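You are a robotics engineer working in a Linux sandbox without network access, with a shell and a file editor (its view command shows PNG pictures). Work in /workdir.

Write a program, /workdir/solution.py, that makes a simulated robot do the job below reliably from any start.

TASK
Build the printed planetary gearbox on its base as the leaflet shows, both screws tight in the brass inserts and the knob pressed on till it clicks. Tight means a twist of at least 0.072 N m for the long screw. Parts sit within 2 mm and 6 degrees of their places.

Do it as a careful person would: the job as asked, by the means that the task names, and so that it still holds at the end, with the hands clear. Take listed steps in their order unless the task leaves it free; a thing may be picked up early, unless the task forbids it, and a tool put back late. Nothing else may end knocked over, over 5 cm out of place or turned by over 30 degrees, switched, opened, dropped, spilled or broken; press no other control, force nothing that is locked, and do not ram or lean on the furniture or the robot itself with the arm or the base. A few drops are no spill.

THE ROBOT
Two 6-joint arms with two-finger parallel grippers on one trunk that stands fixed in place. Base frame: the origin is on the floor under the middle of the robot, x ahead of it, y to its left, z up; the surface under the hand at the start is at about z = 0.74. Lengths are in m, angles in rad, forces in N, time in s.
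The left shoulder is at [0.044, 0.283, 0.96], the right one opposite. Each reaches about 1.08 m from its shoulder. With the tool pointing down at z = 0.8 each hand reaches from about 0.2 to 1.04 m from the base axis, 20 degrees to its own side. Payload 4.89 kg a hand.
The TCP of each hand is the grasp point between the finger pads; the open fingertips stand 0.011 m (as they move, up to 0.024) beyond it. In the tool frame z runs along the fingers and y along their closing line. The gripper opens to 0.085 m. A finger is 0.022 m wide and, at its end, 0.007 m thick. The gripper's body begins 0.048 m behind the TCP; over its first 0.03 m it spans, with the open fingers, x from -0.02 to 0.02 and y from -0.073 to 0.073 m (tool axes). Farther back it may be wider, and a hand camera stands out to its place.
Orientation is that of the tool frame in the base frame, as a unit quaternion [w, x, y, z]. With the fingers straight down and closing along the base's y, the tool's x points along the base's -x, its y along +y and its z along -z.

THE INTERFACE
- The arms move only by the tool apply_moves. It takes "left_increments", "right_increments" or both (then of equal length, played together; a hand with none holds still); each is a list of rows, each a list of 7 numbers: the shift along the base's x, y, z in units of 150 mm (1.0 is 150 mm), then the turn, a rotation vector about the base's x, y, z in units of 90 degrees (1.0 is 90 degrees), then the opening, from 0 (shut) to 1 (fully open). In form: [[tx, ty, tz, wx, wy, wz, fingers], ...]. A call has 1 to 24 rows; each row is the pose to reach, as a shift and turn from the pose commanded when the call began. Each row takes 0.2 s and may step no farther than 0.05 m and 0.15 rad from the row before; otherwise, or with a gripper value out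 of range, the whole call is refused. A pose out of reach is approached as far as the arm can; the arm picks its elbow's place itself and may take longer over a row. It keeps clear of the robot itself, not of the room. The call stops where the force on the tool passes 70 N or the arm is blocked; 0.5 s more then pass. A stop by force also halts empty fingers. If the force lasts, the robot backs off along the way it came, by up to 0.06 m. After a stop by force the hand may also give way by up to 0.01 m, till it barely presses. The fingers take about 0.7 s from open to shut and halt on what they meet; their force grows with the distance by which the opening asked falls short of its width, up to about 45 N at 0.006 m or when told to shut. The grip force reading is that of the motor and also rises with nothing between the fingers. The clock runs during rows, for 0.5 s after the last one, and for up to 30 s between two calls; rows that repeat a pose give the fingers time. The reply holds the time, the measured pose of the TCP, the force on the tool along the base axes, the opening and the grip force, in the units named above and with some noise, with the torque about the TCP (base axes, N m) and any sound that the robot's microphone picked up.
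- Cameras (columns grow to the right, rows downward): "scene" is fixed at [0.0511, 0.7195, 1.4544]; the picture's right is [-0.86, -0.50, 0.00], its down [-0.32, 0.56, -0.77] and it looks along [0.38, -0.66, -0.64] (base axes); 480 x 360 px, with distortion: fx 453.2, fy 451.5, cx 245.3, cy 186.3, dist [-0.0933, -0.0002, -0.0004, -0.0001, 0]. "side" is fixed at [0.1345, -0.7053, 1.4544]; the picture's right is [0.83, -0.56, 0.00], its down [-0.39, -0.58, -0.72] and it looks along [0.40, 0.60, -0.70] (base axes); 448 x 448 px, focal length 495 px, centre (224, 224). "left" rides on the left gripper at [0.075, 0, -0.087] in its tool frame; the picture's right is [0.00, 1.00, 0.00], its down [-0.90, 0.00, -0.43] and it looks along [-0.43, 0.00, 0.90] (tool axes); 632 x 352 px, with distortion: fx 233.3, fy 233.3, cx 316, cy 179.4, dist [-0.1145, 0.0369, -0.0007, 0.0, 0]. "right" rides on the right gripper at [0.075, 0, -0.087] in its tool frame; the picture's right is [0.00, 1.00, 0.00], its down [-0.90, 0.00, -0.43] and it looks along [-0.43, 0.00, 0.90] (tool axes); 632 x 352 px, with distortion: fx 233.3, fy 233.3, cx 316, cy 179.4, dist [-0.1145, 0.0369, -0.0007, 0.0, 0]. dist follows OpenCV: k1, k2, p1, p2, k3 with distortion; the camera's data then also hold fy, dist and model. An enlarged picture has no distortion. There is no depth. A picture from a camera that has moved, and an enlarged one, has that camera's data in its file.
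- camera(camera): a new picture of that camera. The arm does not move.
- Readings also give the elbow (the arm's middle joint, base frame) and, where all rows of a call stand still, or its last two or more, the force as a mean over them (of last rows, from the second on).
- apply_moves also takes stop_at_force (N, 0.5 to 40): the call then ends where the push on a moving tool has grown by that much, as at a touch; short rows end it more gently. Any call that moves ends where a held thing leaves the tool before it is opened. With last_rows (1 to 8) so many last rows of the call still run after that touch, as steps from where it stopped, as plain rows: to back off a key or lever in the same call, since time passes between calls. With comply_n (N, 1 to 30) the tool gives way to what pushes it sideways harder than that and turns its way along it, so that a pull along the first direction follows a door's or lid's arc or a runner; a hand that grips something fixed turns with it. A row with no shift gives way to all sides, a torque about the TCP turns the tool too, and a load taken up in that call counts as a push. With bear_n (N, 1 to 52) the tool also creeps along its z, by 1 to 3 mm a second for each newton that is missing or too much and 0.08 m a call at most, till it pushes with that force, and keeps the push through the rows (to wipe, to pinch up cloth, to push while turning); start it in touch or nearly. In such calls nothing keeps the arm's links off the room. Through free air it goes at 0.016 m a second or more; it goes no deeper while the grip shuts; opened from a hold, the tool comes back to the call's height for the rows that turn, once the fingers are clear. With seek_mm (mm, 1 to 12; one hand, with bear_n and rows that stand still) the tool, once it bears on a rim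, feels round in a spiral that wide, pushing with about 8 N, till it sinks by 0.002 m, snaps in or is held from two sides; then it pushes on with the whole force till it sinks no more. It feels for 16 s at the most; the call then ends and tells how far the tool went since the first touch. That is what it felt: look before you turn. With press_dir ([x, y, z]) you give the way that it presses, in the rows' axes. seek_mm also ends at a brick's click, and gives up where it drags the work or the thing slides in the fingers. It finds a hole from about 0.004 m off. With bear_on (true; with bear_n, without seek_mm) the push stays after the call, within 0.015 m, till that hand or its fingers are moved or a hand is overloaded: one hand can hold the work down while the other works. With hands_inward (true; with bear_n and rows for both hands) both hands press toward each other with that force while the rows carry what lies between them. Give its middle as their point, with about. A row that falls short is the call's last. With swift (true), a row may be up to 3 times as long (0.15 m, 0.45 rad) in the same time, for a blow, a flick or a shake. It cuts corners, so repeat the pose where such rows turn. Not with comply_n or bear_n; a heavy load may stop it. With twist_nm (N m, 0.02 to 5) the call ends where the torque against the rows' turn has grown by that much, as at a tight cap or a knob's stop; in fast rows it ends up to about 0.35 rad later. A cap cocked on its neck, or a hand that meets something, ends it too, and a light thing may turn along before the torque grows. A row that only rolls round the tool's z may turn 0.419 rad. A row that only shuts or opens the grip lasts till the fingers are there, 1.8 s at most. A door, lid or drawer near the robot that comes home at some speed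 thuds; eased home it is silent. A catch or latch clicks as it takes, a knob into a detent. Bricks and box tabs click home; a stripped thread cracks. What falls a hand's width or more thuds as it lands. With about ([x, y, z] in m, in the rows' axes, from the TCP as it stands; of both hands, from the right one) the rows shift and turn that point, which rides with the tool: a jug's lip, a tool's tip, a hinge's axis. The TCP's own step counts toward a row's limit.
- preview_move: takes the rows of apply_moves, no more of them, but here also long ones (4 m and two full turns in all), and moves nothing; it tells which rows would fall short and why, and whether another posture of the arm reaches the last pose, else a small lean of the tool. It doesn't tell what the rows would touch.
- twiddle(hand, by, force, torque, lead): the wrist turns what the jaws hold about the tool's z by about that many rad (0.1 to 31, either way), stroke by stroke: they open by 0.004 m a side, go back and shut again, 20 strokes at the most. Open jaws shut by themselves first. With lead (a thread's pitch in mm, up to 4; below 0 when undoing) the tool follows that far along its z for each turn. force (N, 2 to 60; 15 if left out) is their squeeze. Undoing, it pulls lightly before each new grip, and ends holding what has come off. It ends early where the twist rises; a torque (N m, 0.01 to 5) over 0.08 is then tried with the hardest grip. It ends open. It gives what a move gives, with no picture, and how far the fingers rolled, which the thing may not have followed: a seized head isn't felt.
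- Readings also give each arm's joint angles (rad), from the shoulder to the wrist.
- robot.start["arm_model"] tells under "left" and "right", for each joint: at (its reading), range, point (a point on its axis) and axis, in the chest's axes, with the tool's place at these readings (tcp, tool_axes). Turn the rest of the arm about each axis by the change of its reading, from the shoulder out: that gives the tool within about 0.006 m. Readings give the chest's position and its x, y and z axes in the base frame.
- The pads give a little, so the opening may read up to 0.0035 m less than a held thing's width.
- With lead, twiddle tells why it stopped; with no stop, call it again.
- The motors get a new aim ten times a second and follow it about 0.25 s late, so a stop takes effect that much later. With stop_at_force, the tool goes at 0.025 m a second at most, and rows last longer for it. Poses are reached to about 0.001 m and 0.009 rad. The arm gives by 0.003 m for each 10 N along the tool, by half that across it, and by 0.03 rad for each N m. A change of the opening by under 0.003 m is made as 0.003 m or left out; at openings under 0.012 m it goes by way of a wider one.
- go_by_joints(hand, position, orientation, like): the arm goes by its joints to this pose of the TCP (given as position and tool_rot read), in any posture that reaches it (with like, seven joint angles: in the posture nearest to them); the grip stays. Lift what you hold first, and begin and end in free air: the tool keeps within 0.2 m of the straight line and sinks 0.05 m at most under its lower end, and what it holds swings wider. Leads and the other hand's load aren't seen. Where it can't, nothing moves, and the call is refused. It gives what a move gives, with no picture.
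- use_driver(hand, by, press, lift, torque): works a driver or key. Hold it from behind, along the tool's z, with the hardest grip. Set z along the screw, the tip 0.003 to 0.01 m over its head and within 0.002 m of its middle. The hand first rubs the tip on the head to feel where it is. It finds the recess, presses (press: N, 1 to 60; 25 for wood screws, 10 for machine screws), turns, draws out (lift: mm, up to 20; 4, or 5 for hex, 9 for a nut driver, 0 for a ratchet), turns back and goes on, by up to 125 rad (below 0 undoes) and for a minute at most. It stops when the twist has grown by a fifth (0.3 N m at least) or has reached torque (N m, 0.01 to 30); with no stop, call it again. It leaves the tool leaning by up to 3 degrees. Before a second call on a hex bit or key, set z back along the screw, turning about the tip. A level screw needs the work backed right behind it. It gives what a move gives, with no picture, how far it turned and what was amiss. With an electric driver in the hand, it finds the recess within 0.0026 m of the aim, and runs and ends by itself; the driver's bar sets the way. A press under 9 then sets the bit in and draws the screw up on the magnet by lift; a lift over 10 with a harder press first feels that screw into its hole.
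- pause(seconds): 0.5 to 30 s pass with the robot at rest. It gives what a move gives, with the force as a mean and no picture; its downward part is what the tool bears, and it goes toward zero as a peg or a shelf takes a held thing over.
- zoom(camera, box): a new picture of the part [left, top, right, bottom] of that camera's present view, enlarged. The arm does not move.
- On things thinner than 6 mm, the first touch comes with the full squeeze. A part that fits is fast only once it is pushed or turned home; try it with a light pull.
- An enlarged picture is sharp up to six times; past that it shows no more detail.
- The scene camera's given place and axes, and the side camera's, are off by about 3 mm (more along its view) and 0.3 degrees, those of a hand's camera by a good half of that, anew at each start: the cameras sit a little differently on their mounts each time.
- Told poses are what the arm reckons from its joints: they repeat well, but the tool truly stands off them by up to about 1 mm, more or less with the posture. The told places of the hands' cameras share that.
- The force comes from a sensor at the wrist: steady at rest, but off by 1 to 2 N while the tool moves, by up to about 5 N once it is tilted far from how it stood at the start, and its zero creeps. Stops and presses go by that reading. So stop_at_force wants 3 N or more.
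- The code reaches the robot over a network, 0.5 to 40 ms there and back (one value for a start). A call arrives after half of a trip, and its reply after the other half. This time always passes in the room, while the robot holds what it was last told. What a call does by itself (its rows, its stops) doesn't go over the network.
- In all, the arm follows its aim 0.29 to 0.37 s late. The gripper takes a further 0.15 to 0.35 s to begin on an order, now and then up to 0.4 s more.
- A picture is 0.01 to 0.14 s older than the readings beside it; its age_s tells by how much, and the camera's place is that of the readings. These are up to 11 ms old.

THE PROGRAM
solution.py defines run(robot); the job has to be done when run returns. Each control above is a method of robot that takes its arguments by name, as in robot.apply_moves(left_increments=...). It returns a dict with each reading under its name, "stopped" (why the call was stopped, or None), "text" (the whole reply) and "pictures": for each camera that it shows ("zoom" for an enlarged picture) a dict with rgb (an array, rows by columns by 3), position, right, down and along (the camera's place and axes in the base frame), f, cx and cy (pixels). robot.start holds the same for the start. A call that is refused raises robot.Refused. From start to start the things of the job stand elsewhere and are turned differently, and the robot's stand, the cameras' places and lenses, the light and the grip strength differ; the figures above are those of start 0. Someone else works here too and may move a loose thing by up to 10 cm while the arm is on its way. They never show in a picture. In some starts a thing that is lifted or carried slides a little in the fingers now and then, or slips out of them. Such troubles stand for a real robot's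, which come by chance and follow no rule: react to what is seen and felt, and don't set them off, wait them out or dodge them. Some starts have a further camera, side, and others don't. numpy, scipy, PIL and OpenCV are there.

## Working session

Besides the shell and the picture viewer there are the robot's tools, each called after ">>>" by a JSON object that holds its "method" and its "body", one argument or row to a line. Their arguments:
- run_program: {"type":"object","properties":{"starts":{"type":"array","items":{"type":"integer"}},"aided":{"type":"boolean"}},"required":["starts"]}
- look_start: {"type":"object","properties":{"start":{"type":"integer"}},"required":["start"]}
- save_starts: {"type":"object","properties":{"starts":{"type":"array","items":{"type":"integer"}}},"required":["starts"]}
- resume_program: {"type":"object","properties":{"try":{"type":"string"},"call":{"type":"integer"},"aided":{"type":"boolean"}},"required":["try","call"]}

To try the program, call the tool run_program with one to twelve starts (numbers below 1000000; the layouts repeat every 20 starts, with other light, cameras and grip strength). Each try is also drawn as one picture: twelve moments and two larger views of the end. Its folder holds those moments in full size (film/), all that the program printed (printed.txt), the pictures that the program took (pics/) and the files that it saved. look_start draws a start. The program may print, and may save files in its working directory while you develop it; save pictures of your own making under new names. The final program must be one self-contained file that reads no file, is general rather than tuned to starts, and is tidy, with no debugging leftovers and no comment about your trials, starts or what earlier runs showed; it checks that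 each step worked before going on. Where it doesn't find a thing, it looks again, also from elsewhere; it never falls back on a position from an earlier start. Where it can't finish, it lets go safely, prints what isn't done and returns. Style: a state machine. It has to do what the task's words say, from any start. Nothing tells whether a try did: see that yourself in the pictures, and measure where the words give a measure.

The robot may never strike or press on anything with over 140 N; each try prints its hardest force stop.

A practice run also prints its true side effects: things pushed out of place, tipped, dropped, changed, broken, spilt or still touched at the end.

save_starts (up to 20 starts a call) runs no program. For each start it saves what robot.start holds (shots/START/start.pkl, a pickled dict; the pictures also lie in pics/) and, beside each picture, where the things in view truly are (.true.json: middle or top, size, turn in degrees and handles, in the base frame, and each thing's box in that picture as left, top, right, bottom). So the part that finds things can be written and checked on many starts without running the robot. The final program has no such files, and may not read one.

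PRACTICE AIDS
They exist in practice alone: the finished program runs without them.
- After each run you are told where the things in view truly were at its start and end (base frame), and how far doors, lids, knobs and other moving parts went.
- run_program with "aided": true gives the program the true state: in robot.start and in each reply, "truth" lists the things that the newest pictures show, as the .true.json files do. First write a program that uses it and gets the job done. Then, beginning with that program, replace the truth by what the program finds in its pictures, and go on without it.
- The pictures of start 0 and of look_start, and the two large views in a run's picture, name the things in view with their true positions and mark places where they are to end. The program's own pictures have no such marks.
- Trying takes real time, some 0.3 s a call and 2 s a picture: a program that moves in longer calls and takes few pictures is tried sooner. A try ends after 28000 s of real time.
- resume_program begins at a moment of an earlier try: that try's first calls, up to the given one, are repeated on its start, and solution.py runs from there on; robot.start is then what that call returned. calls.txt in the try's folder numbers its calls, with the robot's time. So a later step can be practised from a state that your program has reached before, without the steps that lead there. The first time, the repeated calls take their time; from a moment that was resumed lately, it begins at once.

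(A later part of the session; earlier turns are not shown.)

```bash
cd /workdir; cat src/f_hand.py src/g_room.py src/h_steps.py
```

```text
# ---------------------------------------------------------------- the hands

DOWN = pose(rotation=np.diag([-1.0, 1.0, -1.0]))
CAMERA_SEAT = pose((0.075, 0, -0.087)) @ lean(-0.445) @ spin(np.pi / 2)
FULL_WIDTH = 0.085
UPPER_ARM, FOREARM = 0.425, 0.392
GIVE = 0.3 * MM   # for each newton along the tool


class Trouble(Exception):
    """Something did not go as planned."""


def tip_length(width):
    """How far the fingertips stand beyond the TCP at this opening."""
    return np.sqrt(0.0575 ** 2 - (width / 2 - 0.0055) ** 2) - 0.033


def pointing_down(position, yaw=0.0):
    return pose(position) @ spin(yaw) @ DOWN


def finger_shape(width):
    """The fingers as they block the camera's sight, in the tool's frame."""
    half, tip = width / 2 / MM, tip_length(width) / MM
    shape = Shape()
    for side in (-1, 1):
        shape.box(11.5, 4.2, tip - 38, tip + 0.5, (0, side * (half + 3.5)))
        shape.box(9, 4, tip - 38, tip - 5, (0, side * (half + 10)))
        shape.box(18, 16, tip - 70, tip - 37, (0, side * (half + 14)))
    return shape


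def hand_points(width):
    """Points on the hand's surface in the tool's frame, each with the relative margin it needs."""
    half, tip = width / 2, tip_length(width)
    rows = [(x, half + y, tip, 1) for x in np.linspace(-0.011, 0.011, 6) for y in (0, 0.0035, 0.007)]
    rows += [(x, half + 0.013, tip - 0.006, 1) for x in np.linspace(-0.008, 0.008, 5)]
    rows += [(x, half + y, tip - 0.02, 1) for x in (-0.011, 0, 0.011) for y in (0, 0.007, 0.014)]
    rows += [(x, half + y, tip - 0.04, 1.5) for x in (-0.016, 0, 0.016) for y in (0, 0.012, 0.025)]
    rows += [(x, y, -0.048, 2) for x in (-0.02, 0, 0.02) for y in (0.01, 0.035)]
    rows += [(x, 0.07, -0.07 + 0.45 * width, 2) for x in (-0.013, 0.013)]
    rows += [(x, y, -0.074, 2) for x in (-0.062, -0.04, 0.065, 0.085) for y in (0.005, 0.023)]
    rows += [(0.102, y, -0.088, 2) for y in (0.005, 0.023)]
    rows += [(0.04 * np.cos(a), 0.04 * np.sin(a), z, 2) for a in (0.3, 1.1, 2.0, 2.8) for z in (-0.095, -0.19)]
    rows = np.array(rows)
    return np.vstack([rows, rows * (1, -1, 1, 1)])


class Hand:
    """One arm with its gripper and its camera."""

    def __init__(self, robot, name):
        self.robot, self.name = robot, name
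        self.side = 1 if name == "left" else -1
        self.load = None         # the thing that is held
        self.grasp = None        # its pose in the tool's frame, as last measured
        self.first_grasp = None  # the same when it was gripped or had last moved in the fingers
        self.heard = ""
        self.bias = np.zeros(3)  # from the position that is read to the one that goes with the pictures
        self.read(robot.start)
        self.aim, self.opening = self.tool, FULL_WIDTH
        self.shoulder = np.add(robot.start["chest position"], robot.start["arm_model"][name]["point"][0])
        self.lens = robot.start["pictures"][name]
        self.mount = np.zeros(7)

    @property
    def held(self):
        return self.tool @ self.grasp

    def read(self, reply):
        w, x, y, z = reply[self.name + "_tool_rot"]
        self.tool = pose(reply[self.name + "_position"] + self.bias, Rotation.from_quat([x, y, z, w]).as_matrix())
        self.width = reply[self.name + "_width"]
        self.force = np.array(reply.get(self.name + "_mean force", reply[self.name + "_force"]))
        self.twist = reply[self.name + "_torque"][2]
        self.heard += str(reply.get("heard") or "")
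        if self.load and self.width < self.opening + 1.5 * MM:
            self.load.place = shift(z=TABLE - self.held[2, 3]) @ self.held
            self.load.lost = self.load.has_fallen = True
            self.load, self.aim = None, self.tool
            raise Trouble("it slipped out of the fingers")

    def rest(self):
        """Waits a moment and goes on from where the tool then stands."""
        self.read(self.robot.pause(seconds=0.5))
        self.aim = self.tool

    def take(self, thing):
        """Notes that the fingers have closed on a thing, which centres it between them."""
        self.load, grasp = thing, inverse(self.tool) @ thing.place
        self.grasp = self.first_grasp = shift(y=-carry(grasp, thing.kind.middle)[1]) @ grasp

    def heading(self, tool):
        """The tool's yaw, counted so that it runs through the wrist's range without a jump."""
        middle = -0.5 * self.side
        return middle + wrap(yaw_of(tool @ DOWN) - middle)

    def strain(self, tool):
        """The cost of rolling the wrist away from its easiest heading."""
        return 0.5 * abs(self.heading(tool) + 0.3 * self.side)

    def joints(self, tool):
        """For a tool pose: the direction across the arm's plane, the first wrist joint, and its place in the plane."""
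        centre = carry(tool, -0.242 * UP)
        x, y, _ = centre - self.shoulder
        pan = np.arctan2(y, x) + self.side * np.arcsin(min(0.134 / np.hypot(x, y), 1))
        across = np.array([-np.sin(pan), np.cos(pan), 0])
        wrist = centre - 0.1 * unit(np.cross(tool[:3, 2], across))
        return across, wrist, (wrist - self.shoulder) @ np.cross(across, UP), wrist[2] - self.shoulder[2]

    def reaches(self, tool):
        """Whether the arm gets to a pose, clear of the trunk and of the other arm in its parking place."""
        across, _, out, up = self.joints(tool)
        roll = np.arccos(np.clip(-tool[:3, 0] @ unit(np.cross(tool[:3, 2], across)), -1, 1))
        x, y, _ = carry(tool, [(0, 0, 0), (0, 0, -0.242)]).T
        return (0.155 < np.hypot(out, up) < 0.805 and out > 0.06 and abs(tool[:3, 2] @ across) < 0.85 and roll < 2.7
                and x.min() > 0.19 and (-self.side * y < 0.21 + np.maximum(x - 0.3, 0)).all())

    def arm_points(self, tool):
        """Points under the wrist's housings and the forearm for a tool pose, with their relative margins."""
        across, wrist, out, up = self.joints(tool)
        ahead, distance = np.cross(across, UP), np.hypot(out, up)
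        cosine = (UPPER_ARM ** 2 + distance ** 2 - FOREARM ** 2) / (2 * UPPER_ARM * distance)
        slope = np.arctan2(up, out) + np.arccos(np.clip(cosine, -1, 1))
        elbow = self.shoulder + UPPER_ARM * (np.cos(slope) * ahead + np.sin(slope) * UP)
        end, centre = wrist + self.side * 0.13 * across, carry(tool, -0.242 * UP)
        points = [end + 0.085 * unit(grid(1, 0.5) - 0.6 * UP)]
        for start, stop, aside, radius in ((end, (end + elbow) / 2, across, 0.07), (wrist, centre, across, 0.05),
                                           (wrist, end + self.side * 0.04 * across, ahead, 0.055)):
            axis = np.linspace(start, stop, 2 + int(np.linalg.norm(stop - start) / 0.035))
            points += [axis + radius * (np.sin(angle) * aside - np.cos(angle) * UP) for angle in np.linspace(-1, 1, 5)]
        return np.pad(np.vstack(points), ((0, 0), (0, 1)), constant_values=2)

    def body_points(self, tool, width):
        """Points on the hand and under the arm for a tool pose, with their relative margins."""
        rows = hand_points(width)
        return np.vstack([np.column_stack([carry(tool, rows[:, :3]), rows[:, 3]]), self.arm_points(tool)])

    def line(self, start, goal, step=0.04):
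        """Poses from one tool pose to another, at most a step apart."""
        yaws = np.array([self.heading(start), self.heading(goal)])
        leans = np.array([swing(-start[:3, 2]), swing(-goal[:3, 2])])
        places = np.array([start[:3, 3], goal[:3, 3]])
        angle = abs(yaws[1] - yaws[0]) + np.linalg.norm(leans[1] - leans[0])
        count = max(1, int(np.ceil(max(np.linalg.norm(places[1] - places[0]) / step, angle / 0.135))))
        return [pose(mix @ places, turn(mix @ leans)) @ spin(mix @ yaws) @ DOWN
                for mix in np.linspace((1, 0), (0, 1), count + 1)[1:]]

    def play(self, poses, **options):
        """Moves the tool through the poses. Returns whether it got through without being stopped."""
        while poses:
            batch = poses[:24]
            rows = [[*((p[:3, 3] - self.aim[:3, 3]) / 0.15), *(turn_vector(p @ inverse(self.aim)) / (np.pi / 2)),
                     self.opening / FULL_WIDTH] for p in batch]
            reply = self.robot.apply_moves(**{self.name + "_increments": np.array(rows).tolist()}, **options)
            self.read(reply)
            if not reply["stopped"]:
                self.aim, poses = batch[-1], poses[24:]
                if poses and np.linalg.norm((self.tool - self.aim)[:3, 3]) > 0.025:   # the arm has fallen short
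                    self.rest()
                    return False
                continue
            nearest = int(np.argmin([np.linalg.norm(p - self.tool) for p in batch]))
            if "held thing" in reply["stopped"]:
                # Fingers that only stood on something have left it; a true loss shows in their width.
                poses = poses[nearest:]
                self.rest()
            else:
                self.aim = shift(z=(self.tool - batch[nearest])[2, 3]) @ batch[nearest]
                return False
        return True

    def go(self, *goals, step=0.04, **options):
        """Moves along straight lines through the goals and comes to rest. Returns whether it got there."""
        poses = [self.aim]
        for goal in goals:
            poses += self.line(poses[-1], goal, step)
        arrived = self.play(poses[1:] + poses[-1:] * 2, **options)
        error = self.tool - self.aim
        force = np.linalg.norm(self.force)
        if np.linalg.norm(error[:3, 3]) > 1.5 * (MM + GIVE * force) or np.linalg.norm(error[:3, :3]) > 0.025 + force / 100:
            self.aim = self.tool
        return arrived and np.linalg.norm(error[:3, 3]) < 12 * MM

    def rise(self, height, step=0.02):
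        return self.go(shift(z=height) @ self.aim, step=step)

    def bear(self, force, rows=8, **options):
        """Lets the tool creep down until it pushes with the force."""
        self.play([self.aim] * rows, bear_n=force, press_dir=[0, 0, -1], **options)
        self.aim = shift(z=-GIVE * max(self.force[2], 0)) @ self.tool

    def stir(self, radius):
        """Takes the tool twice round in a small level circle and back to its middle."""
        circle = [shift(radius * np.cos(angle), radius * np.sin(angle)) for angle in np.linspace(0, 4 * np.pi, 21)]
        self.play([offset @ self.aim for offset in circle] + [self.aim] * 3)

    def set_fingers(self, width):
        self.opening = min(width, FULL_WIDTH)
        self.play([self.aim] * 3)

    def settle(self, goal, point, tolerance, tries=6):
        """Nudges the tool until a point of its frame stands, seen from above, where the goal has it."""
        wanted = carry(goal, point)
        for attempt in range(tries):
            error = wanted - carry(self.tool, point)
            if np.hypot(*error[:2]) < tolerance * (1 + attempt / 6) or error[2] < -1.8 * MM:
                return
            aim = pose(0.7 * error) @ self.aim
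            self.play([shift(z=2 * MM) @ aim, aim, aim, aim])

    def look(self, points, margin, blinds=()):
        """An enlarged picture of one or more points, with a margin around them."""
        lens, size = self.lens, np.array(self.lens["rgb"].shape[1::-1])
        local = carry(inverse(self.tool @ CAMERA_SEAT), np.atleast_2d(points))
        low, high = ((local[:, :2] - margin) / local[:, 2:]).min(0), ((local[:, :2] + margin) / local[:, 2:]).max(0)
        half = size / np.clip((size / (high - low)).min() / lens["f"], 1.3, 6) / 2
        ray = (low + high) / 2
        focal = lens["f"] * (1 + np.dot(lens.get("dist", (0, 0))[:2], (ray @ ray, (ray @ ray) ** 2)))
        middle = np.clip(ray * focal + (lens["cx"], lens["cy"]), half, size - half)
        box = [*(middle - half).tolist(), *(middle + half).tolist()]
        picture = self.robot.zoom(camera=self.name, box=box)["pictures"]["zoom"]
        drift = (camera_pose(picture) @ inverse(CAMERA_SEAT) - self.tool)[:3, 3]
        self.bias, self.tool, self.aim = self.bias + drift, pose(drift) @ self.tool, pose(drift) @ self.aim
        return View(picture, self.mount, [(finger_shape(self.width), self.tool), *blinds])

    def look_past(self, points, margin):
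        """An enlarged picture of something beyond the thing that is held."""
        return self.look(points, margin, [(self.load.kind.shape, self.held)] if self.load else [])

    def measure_grasp(self):
        """Measures how the held thing sits in the fingers; it may have slid or turned in them."""
        kind, hull = self.load.kind, self.load.kind.hull
        ends = [hull[hull[:, 2] > 0.2], hull[hull[:, 2] < 0.125]] if kind is DRIVER else [hull]
        views = [self.look(carry(self.held, points), 9 * MM) for points in ends]
        found, has_moved = fit_held(kind, views, self.tool, self.first_grasp)
        if found.share < 0.75 * kind.sure:
            raise Trouble("it is not clear how it sits in the fingers")
        self.grasp = inverse(self.tool) @ found.place
        if has_moved:
            self.first_grasp = self.grasp


# ---------------------------------------------------------------- keeping clear

class Thing:
    def __init__(self, kind, place, lost=False):
        self.kind, self.place = kind, place
        self.lost = lost   # whether it has to be looked for
        self.has_fallen = False

    @property
    def middle(self):
        return carry(self.place, self.kind.middle)

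    @property
    def centre(self):
        return carry(self.place, UP * self.kind.height / 2)

    @property
    def top(self):
        return carry(self.place, UP * self.kind.height)

    @property
    def hull(self):
        return carry(self.place, self.kind.hull)

    @property
    def blind(self):
        return self.kind.shape, self.place


def height_map(things):
    """How high the things stand over each cell of the table; 0 where there is none."""
    heights = np.zeros(MAP_POINTS.shape[:2], np.float32)
    for thing in things:
        for hull in thing.kind.shape.hulls():
            points = carry(thing.place, hull)
            cells = np.round((points[:, :2] - AREA[0]) / MAP_CELL).astype(np.int32)
            low = np.maximum(cells.min(0), 0)
            patch = heights[low[0]:max(cells[:, 0].max() + 1, 0), low[1]:max(cells[:, 1].max() + 1, 0)]
            if patch.size:
                solid = np.zeros(patch.shape, np.float32)
                cv2.fillConvexPoly(solid, cv2.convexHull((cells - low)[:, ::-1].copy()), points[:, 2].max())
                np.maximum(patch, solid, out=patch)
    return heights


class Room:
    """Where a survey shows the bare table, and cautious heights for whatever it shows beside the known things."""

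    def __init__(self, survey, things):
        known = cv2.dilate(height_map(things), np.ones((13, 13))) > 0
        inside = depth_map(survey.covered & ~known)
        self.bare = survey.bare
        self.guessed = np.where(inside > 2 * MM, TABLE + np.minimum(3 * inside, 0.26), 0).astype(np.float32)


class Relief:
    """The heights over the table at one moment."""

    RADII = np.repeat([0, 1, 2, 3, 4.5, 6, 8, 10], 10) * MM
    STENCIL = RADII[:, None] * np.array([(np.cos(a), np.sin(a)) for a in np.arange(80) * 0.64])

    def __init__(self, room, things):
        self.bare, self.known = room.bare, height_map(things)
        self.heights = np.maximum(self.known, room.guessed)

    def gap(self, rows, heights):
        """How far (to 12 mm) the points could shift sideways without touching; below 0 if they touch."""
        margin = rows[:, 3:]
        ground = np.maximum(heights[map_cells(rows[:, None, :2] + self.STENCIL * margin[..., None])], TABLE)
        hits = ground > rows[:, 2:3] - (margin - 1) * 6 * MM
        if hits[:, 0].any():
            return -hits[:, 0].sum() * MM
        return self.RADII[hits.any(0)].min() if hits.any() else 12 * MM

    def allows(self, hand, tool):
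        """Whether the arm gets to a pose without touching the table or a known thing. It would not feel that."""
        return hand.reaches(tool) and self.gap(hand.arm_points(tool), self.known) > 5 * MM

    def cramp(self, hand, tool, width):
        """The cost of the little room that a hand has at a pose."""
        gap = self.gap(hand.body_points(tool, width), self.heights)
        return 12 * MM / gap if gap > 0 else 25 - gap / MM

    def is_clear(self, hand, tool):
        """Whether the hand, with what it holds, is well clear of everything at a pose."""
        rows = hand.body_points(tool, max(hand.width, hand.opening))
        if hand.load:
            held = carry(tool @ hand.grasp, hand.load.kind.hull)
            rows = np.vstack([rows, np.pad(held, ((0, 0), (0, 1)), constant_values=3)])
        return self.gap(rows, self.heights) >= 8 * MM

    def clear_above(self, hand, tool):
        """The pose, raised until the hand is well clear there."""
        while tool[2, 3] < 1.15 and not self.is_clear(hand, tool):
            tool = shift(z=0.01) @ tool
        return tool

    def free_spots(self, near, count):
        """Points on the bare table, far from everything on it and close to the given one."""
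        room = depth_map(self.bare & (self.heights < TABLE))
        merit = np.minimum(room, 0.07) - 0.1 * np.linalg.norm(MAP_POINTS[..., :2] - near, axis=-1)
        for _ in range(count):
            row, column = np.unravel_index(merit.argmax(), merit.shape)
            cv2.circle(merit, (int(column), int(row)), int(0.07 / MAP_CELL), -1, -1)
            yield MAP_POINTS[row, column]

    def lay(self, kind, centres, headings):
        """How rods come to rest on the known things: rows of centre, heading and tilt."""
        along, pitches = np.linspace(-0.5, 0.5, 53) * kind.height, np.linspace(-0.6, 0.6, 121)[:, None]
        ways = np.column_stack([np.cos(headings), np.sin(headings), 0 * headings])
        ground = np.maximum(self.known[map_cells(centres[:, None] + along[:, None] * ways[:, None])], TABLE)
        axis = ground + np.where(along > kind.height / 2 - 4 * MM, kind.width / 2, 2.5 * MM)
        is_under = np.abs(along) < kind.height / 2 * np.cos(pitches) + 0.5 * MM
        heights = ((axis[:, None] - along * np.tan(pitches)) * is_under).max(2)
        return np.column_stack([centres[:, :2], heights.min(1), headings, np.pi / 2 - pitches[heights.argmin(1), 0]])

    def grounds(self, point, reach):
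        """The heights (mm over the table) on which a thing near a point is likeliest to lie."""
        around = np.maximum(self.known[map_cells(point + grid(reach, 4 * MM))], TABLE)
        levels, counts = np.unique(np.round((around - TABLE) / MM), return_counts=True)
        return [level for level in levels[np.argsort(-counts)[:2]] if level < 110] or [0]


# ---------------------------------------------------------------- the leaflet

class Step:
    """One part to build in. Heights are in mm.

    seat: how high its lower end stands over the table when it is home
    entry: how far above its seat it may first touch
    slack: how far above its seat it is in far enough to be let go
    spot: where it stands on the base, or the number of a carrier's pin
    twist: how far (rad) it may be turned to and fro to make it go in
    press: the force (N) that pushes it home
    """

    def __init__(self, name, kind, seat, entry, slack, spot=(0, 0), twist=0.0, press=0.0):
        self.name, self.kind, self.spot, self.twist, self.press = name, kind, spot, twist, press
        self.seat, self.entry, self.slack = seat * MM, entry * MM, slack * MM


def planets(stage, seat):
    return [Step(f"planet {pin + 1} of stage {stage}", PLANET, seat, 11, 6, pin) for pin in range(3)]


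STEPS = [
    Step("the bearing in the base", BEARING, 26, 4, 2.3, press=15),
    Step("the output carrier", OUTPUT_CARRIER, 17, 16, 5),
    *planets(1, 41),
    *(Step(f"dowel {n + 1}", DOWEL, 10, 20, 11, spot) for n, spot in enumerate(DOWEL_HOLES)),
    Step("the lower ring", RING, 30, 58, 5),
    Step("the middle carrier", MIDDLE_CARRIER, 41, 12, 6, twist=0.25),
    *planets(2, 62),
    Step("the upper ring", RING, 54, 34, 5),
    Step("the sun gear", SUN, 62, 12, 6, twist=0.25),
    Step("the cover", COVER, 78, 26, 2),
    Step("the bearing in the cover", BEARING, 82, 22, 2.3, press=15),
    *(Step(f"screw {n + 1}", SCREW, 29, 57, 20, spot) for n, spot in enumerate(INSERTS)),
    Step("the screws tightened and the driver back in its block", DRIVER, 0, 64, 10),
    Step("the knob", KNOB, 93, 11, 6, press=38),
]
```

```bash
cd /workdir; cat src/i_bench.py
```

```text
# ---------------------------------------------------------------- the workbench

SURVEY_HEIGHT = 1.12
SURVEY_STATIONS = [(x, y) for x, way in ((0.575, 1), (0.335, -1)) for y in (-0.48, -0.25, 0.0, 0.2)[::way]]
CARRIERS = (OUTPUT_CARRIER, MIDDLE_CARRIER)
PLAIN = 0.62   # the share of agreeing edges that leaves no doubt


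class Bench:
    """What is known about the table, how it is found out, and the ways of the hands over it."""

    def __init__(self, robot):
        self.robot = robot
        self.left, self.right = Hand(robot, "left"), Hand(robot, "right")
        self.hand = self.left
        self.base = self.room = self.first_room = self.first_survey = None
        self.fixtures = {}   # the rack, the board and the driver's block
        self.loose = []      # the driver, and the parts that wait to be built in
        self.built = []      # parts that are home

    def things(self):
        return [self.base, *self.fixtures.values(), *self.loose, *self.built]

    def last(self, *kinds):
        return next(thing for thing in reversed(self.built) if thing.kind in kinds)

    def blinds(self):
        """What hides the lower end of a thing that stands in a hole."""
        return [thing.blind for thing in (self.base, *self.built, self.fixtures[RACK], self.fixtures[BLOCK])]

    def relief(self, without=None):
        away = (without, self.right.load, self.left.load)
        return Relief(self.room, [thing for thing in self.things() if thing not in away])

    # ------------------------------------------------------------ getting about

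    def travel(self, hand, goal):
        """Takes a hand up, across and down to a pose, as low as is clear. To a far place it sinks on the way."""
        relief, start, ways = self.relief(), max(hand.aim[2, 3], goal[2, 3]), []
        levels = [start, *np.arange(start + 0.02, 1.2, 0.02)]
        highest = [shift(z=levels[-1] - end[2, 3]) @ end for end in (hand.aim, goal)]
        for level in [*levels, *np.arange(start - 0.02, goal[2, 3] - 0.02, -0.02)]:
            ends = [shift(z=max(level - end[2, 3], 0)) @ end for end in (hand.aim, goal)]
            line = hand.line(*ends, 0.02)
            if all(relief.is_clear(hand, tool) for tool in [ends[0], *line]):
                ways.append(ends)
                if all(map(hand.reaches, line)):
                    ways = [ends]
                    break
        if not hand.go(*(ways[0] if ways else highest), goal, step=0.025 if hand.load else 0.04):
            raise Trouble("the hand did not get to its place")

    def hover(self, hand, *tools):
        """Takes a hand to one of the poses, raised until it is clear there. The first is preferred, then low ones."""
        relief = self.relief()
        tools = [relief.clear_above(hand, tool) for tool in tools]
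        costs = [tool[2, 3] + 0.05 * (i > 0) + 0.002 * i if hand.reaches(tool) else np.inf
                 for i, tool in enumerate(tools)]
        if min(costs) == np.inf:
            raise Trouble("the place is out of the hand's reach")
        self.travel(hand, tools[np.argmin(costs)])

    def look_at(self, point, yaw, margin, back=0.075, blinds=()):
        """A picture of a point from above, with the tool that far back from it if the arm gets there."""
        over = np.r_[point[:2], max(point[2] + 0.085, 0.86)]
        offsets = (-back, 0), (-0.04, 0.05), (-0.04, -0.05), (0, 0.06), (0, -0.06), (0.04, 0)
        self.hover(self.hand, *(pointing_down(over, yaw) @ shift(x, y) for x, y in offsets),
                   *(pointing_down(over + (x, 0, 0.04)) for x in (0.08, 0.13)))
        return self.hand.look(point, margin, blinds)

    def park(self, hand):
        raised = [shift(z=max(level - hand.aim[2, 3], 0)) @ hand.aim for level in np.arange(1.13, 1, -0.02)]
        if not hand.go(next(filter(hand.reaches, raised), raised[0]), pointing_down((0.35, 0.68 * hand.side, 1.15))):
            raise Trouble("the hand did not get out of the way")

    def use(self, hand):
        if hand is not self.hand:
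            self.park(self.hand)
            self.hand = hand

    # ------------------------------------------------------------ learning the table

    def take_survey(self, aside=0.0):
        self.use(self.right)
        hand, views = self.right, []
        hand.opening = FULL_WIDTH
        hand.rise(SURVEY_HEIGHT - hand.aim[2, 3], 0.04)
        for x, y in np.add(SURVEY_STATIONS, (0.4 * aside, -aside)):
            hand.go(pointing_down((x, y, SURVEY_HEIGHT)))
            views.append(hand.look((x + 0.006, y, TABLE), 0.215))
        return Survey(views)

    def find_driver(self, survey):
        """Looks closely at the tall blue thing in a survey. Notes where its block is and returns the driver's pose."""
        for spot, _ in survey.spots(DRIVER, 2):
            views = []
            for y in (0.07, -0.07):
                self.right.go(pointing_down((spot[0] + 0.01, spot[1] + y, SURVEY_HEIGHT)))
                views.append(self.right.look([spot + 0.09 * UP, spot - 0.1 * UP], 0.065))
            places = [shift(*spot[:2], TABLE) @ spin(angle) for angle in np.arange(0, np.pi, 0.1)]
            driver = best_fit(locate(DRIVER, views, start, doubts(5, 2, 0.03, 0.05), 3 * MM)
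                              for start in best_of(DRIVER.shape, views, places, grid(0.03, 2.5 * MM), 2.5 * MM, 3))
            for view in views:
                view.blinds.append((DRIVER.shape, driver.place))
            block = locate(BLOCK, views, shift(z=TABLE - driver.place[2, 3]) @ upright(driver.place), doubts(5, 0, 0, 0.8))
            if driver.share > DRIVER.sure and block.share > BLOCK.sure:
                self.fixtures[BLOCK] = Thing(BLOCK, block.place)
                return driver.place
        raise Trouble("the driver is not to be seen in its block")

    def find_fixtures(self, survey):
        """Notes where the rack and the board are. What stands on them goes with them."""
        racks = [[place] for place in survey.find(RACK)]
        boards = [[shift(*place[:2, 3], TABLE) @ spin(angle) @ shift(-x * MM, -y * MM)
                   for angle in np.arange(0, 2 * np.pi, 0.05) for x, y in BEARING_PEGS]
                  for place in survey.find(BEARING, 2)]
        for kind, guesses in ((RACK, racks), (BOARD, boards)):
            if not guesses:
                continue
            found, known = best_fit(survey.measure(kind, poses, 3 * MM) for poses in guesses), self.fixtures.get(kind)
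            if known is None:
                self.fixtures[kind] = Thing(kind, found.place)
            elif found.share > survey.measure(kind, [known.place]).share + 0.1:
                for thing in self.loose:
                    if height_map([known])[map_cells(thing.centre)] > 0:
                        thing.place = found.place @ inverse(known.place) @ thing.place
                known.place = found.place

    def find_things(self, survey, driver, kinds):
        """Notes the driver, what the rack and the board hold, the parts of these kinds, and whatever else is there."""
        for kind in (RACK, BOARD):
            self.fixtures[kind].place = survey.measure(kind, [self.fixtures[kind].place]).place
        self.loose = [Thing(kind, self.fixtures[RACK].place @ shift(x * MM, 0, 6 * MM))
                      for kind, x in zip((DOWEL, DOWEL, SCREW, SCREW), RACK_SLOTS)]
        self.loose += [Thing(BEARING, self.fixtures[BOARD].place @ shift(x * MM, y * MM, 13 * MM)) for x, y in BEARING_PEGS]
        self.loose.append(Thing(DRIVER, driver))
        for kind in kinds:
            self.loose += [Thing(kind, place) for place in survey.find(kind, sum(step.kind is kind for step in STEPS))]
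        self.room = Room(survey, self.things())

    def calibrate(self, hand):
        """Finds out how a hand's camera truly sits, from views of the bare base."""
        self.use(hand)
        top, relief, views = self.base.top, self.relief(), []
        for yaw, back, height in ((0, -0.075, 0.13), (0, 0.02, 0.09), (0.7, 0, 0.18), (1.4, -0.06, 0.1), (-1, 0, 0.1)):
            tool = relief.clear_above(hand, pointing_down(top + UP * height, -hand.side * yaw) @ shift(back))
            if hand.reaches(tool):
                self.travel(hand, tool)
                views.append(hand.look(top, 0.05))
        if len(views) < 3:
            raise Trouble("the base is out of the hand's reach")
        mount, place = calibrate(views, BASE.shape, self.base.place)
        if fit(BASE.shape, views, place, doubts(0.1, 0.1)).share < 0.5:
            raise Trouble("the base is not where it was")
        hand.mount, self.base.place = mount, place

    def inspect(self, part, point):
        """Looks closely, from three sides, for a part that lies near a point."""
        kind, relief = part.kind, self.relief(part)
        over = pointing_down((point[0] + 0.075, point[1], 0.9))
        if not relief.allows(self.hand, over):
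            self.use(self.right if relief.allows(self.right, over) or point[1] < 0 else self.left)
        self.hand.opening = FULL_WIDTH
        grounds = relief.grounds(point, kind.size / 2)
        target = np.r_[point[:2], TABLE + grounds[0] * MM + kind.width / 2]
        blinds = [] if kind.stands else self.blinds()
        views = [self.look_at(target, yaw * self.hand.side, 0.65 * kind.size + 0.025, back, blinds)
                 for yaw, back in ((0, 0.075), (-0.6, 0.0), (0.9, 0.01))]
        if kind.stands:
            return rummage(kind, views, target, grounds)
        return max(rummage(kind, views, target, []), find_rod(kind, views, relief, target), key=lambda found: found.share)

    def likely_places(self, part, aside):
        """The points at which a lost part may be: where it was, what a new survey shows, and on the gearbox."""
        kind = part.kind
        yield part.centre
        survey = self.take_survey(aside)
        self.find_fixtures(survey)
        self.room = Room(survey, self.things())
        ignored = (height_map([self.base]) > 0) | (self.first_room.guessed > TABLE + 0.06) | survey.shut_off
        points = [carry(place, UP * kind.height / 2) for place in survey.find(kind, 8)] if kind.mark else []
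        points = [point for point in points if not ignored[map_cells(point)] and self.is_unclaimed(part, point)][:3]
        if aside == 0:
            points += [point for point, _ in survey.changes(self.first_survey, kind, ignored, 6)]
        yield from [*points, self.base.top, part.centre]

    def is_unclaimed(self, part, point):
        """Whether no other thing of the part's kind is known to be at a point."""
        kind = part.kind
        return all(np.linalg.norm(point[:2] - thing.centre[:2]) > kind.width / 2 + 2 * MM
                   or abs(point[2] - thing.centre[2]) > max(kind.height, 20 * MM)
                   for thing in self.things() if thing.kind is kind and thing is not part)

    def hunt(self, part, aside, sure):
        """The pose of a part that is not where it was known to be."""
        finds = []
        for point in self.likely_places(part, aside):
            try:
                found = self.inspect(part, point)
            except Trouble:
                continue
            if found.share > sure and self.is_unclaimed(part, carry(found.place, UP * part.kind.height / 2)):
                finds.append(found)
                if found.share > min(part.kind.sure + 0.15, PLAIN):
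                    break
        if not finds:
            raise Trouble("it is not to be seen")
        return max(finds, key=lambda found: found.share).place

    # ------------------------------------------------------------ the gearbox

    def stack_shape(self):
        """The base with those of its parts that cannot turn or shift on it."""
        shape, back = BASE.shape, inverse(self.base.place)
        for thing in self.built:
            offset = carry(back, thing.place[:3, 3])
            if thing.kind in (BEARING, RING, COVER):
                shape = shape.plus(thing.kind.shape, offset * UP)
            elif thing.kind in CARRIERS:
                shape = shape.plus(Shape().cylinder(23, 16, 35), offset * UP)
        return shape

    def deck(self):
        """The uppermost of the gearbox's square parts."""
        return [thing for thing in (self.base, *self.built) if thing.kind in (BASE, RING, COVER)][-1]

    def move_stack(self, place):
        change = place @ inverse(self.base.place)
        for thing in (self.base, *self.built):
            thing.place = change @ thing.place

    def measure_stack(self, hand):
        """Looks at the gearbox and brings its pose up to date. Returns the picture."""
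        view, shape = hand.look_past(self.deck().top, 0.05), self.stack_shape()
        shape = shape.above(self.deck().place[2, 3] - TABLE - 0.5 * MM)
        found = locate(BASE, [view], self.base.place, doubts(3, 0, 0, 0.04), shape=shape)
        if found.share < BASE.sure:
            self.base.lost = True
            raise Trouble("the gearbox is not where it was")
        self.move_stack(found.place)
        return view

    def find_anew(self, thing, shape, top):
        """The pose of a thing that has been shifted on the table. It is looked for from high up."""
        hand, views, thing.lost = self.hand, [], False
        for x, y in ((0.03, -0.05), (0.1, 0.05)):
            self.hover(hand, shift(x, y, 0.17) @ pointing_down(top))
            views.append(hand.look_past(top, 0.18))
        places = [thing.place @ spin(angle) for angle in np.arange(-1.5, 1.6, 0.1)]
        starts = best_of(shape, views, places, grid(0.12, 4 * MM), 4 * MM, 3)
        found = best_fit(locate(thing.kind, views, start, doubts(5, 0, 0, 0.08), shape=shape)
                         for start in [thing.place, *starts])
        if found.share < thing.kind.sure:
            raise Trouble(f"the {thing.kind.name} is not to be seen")
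        return found.place
```

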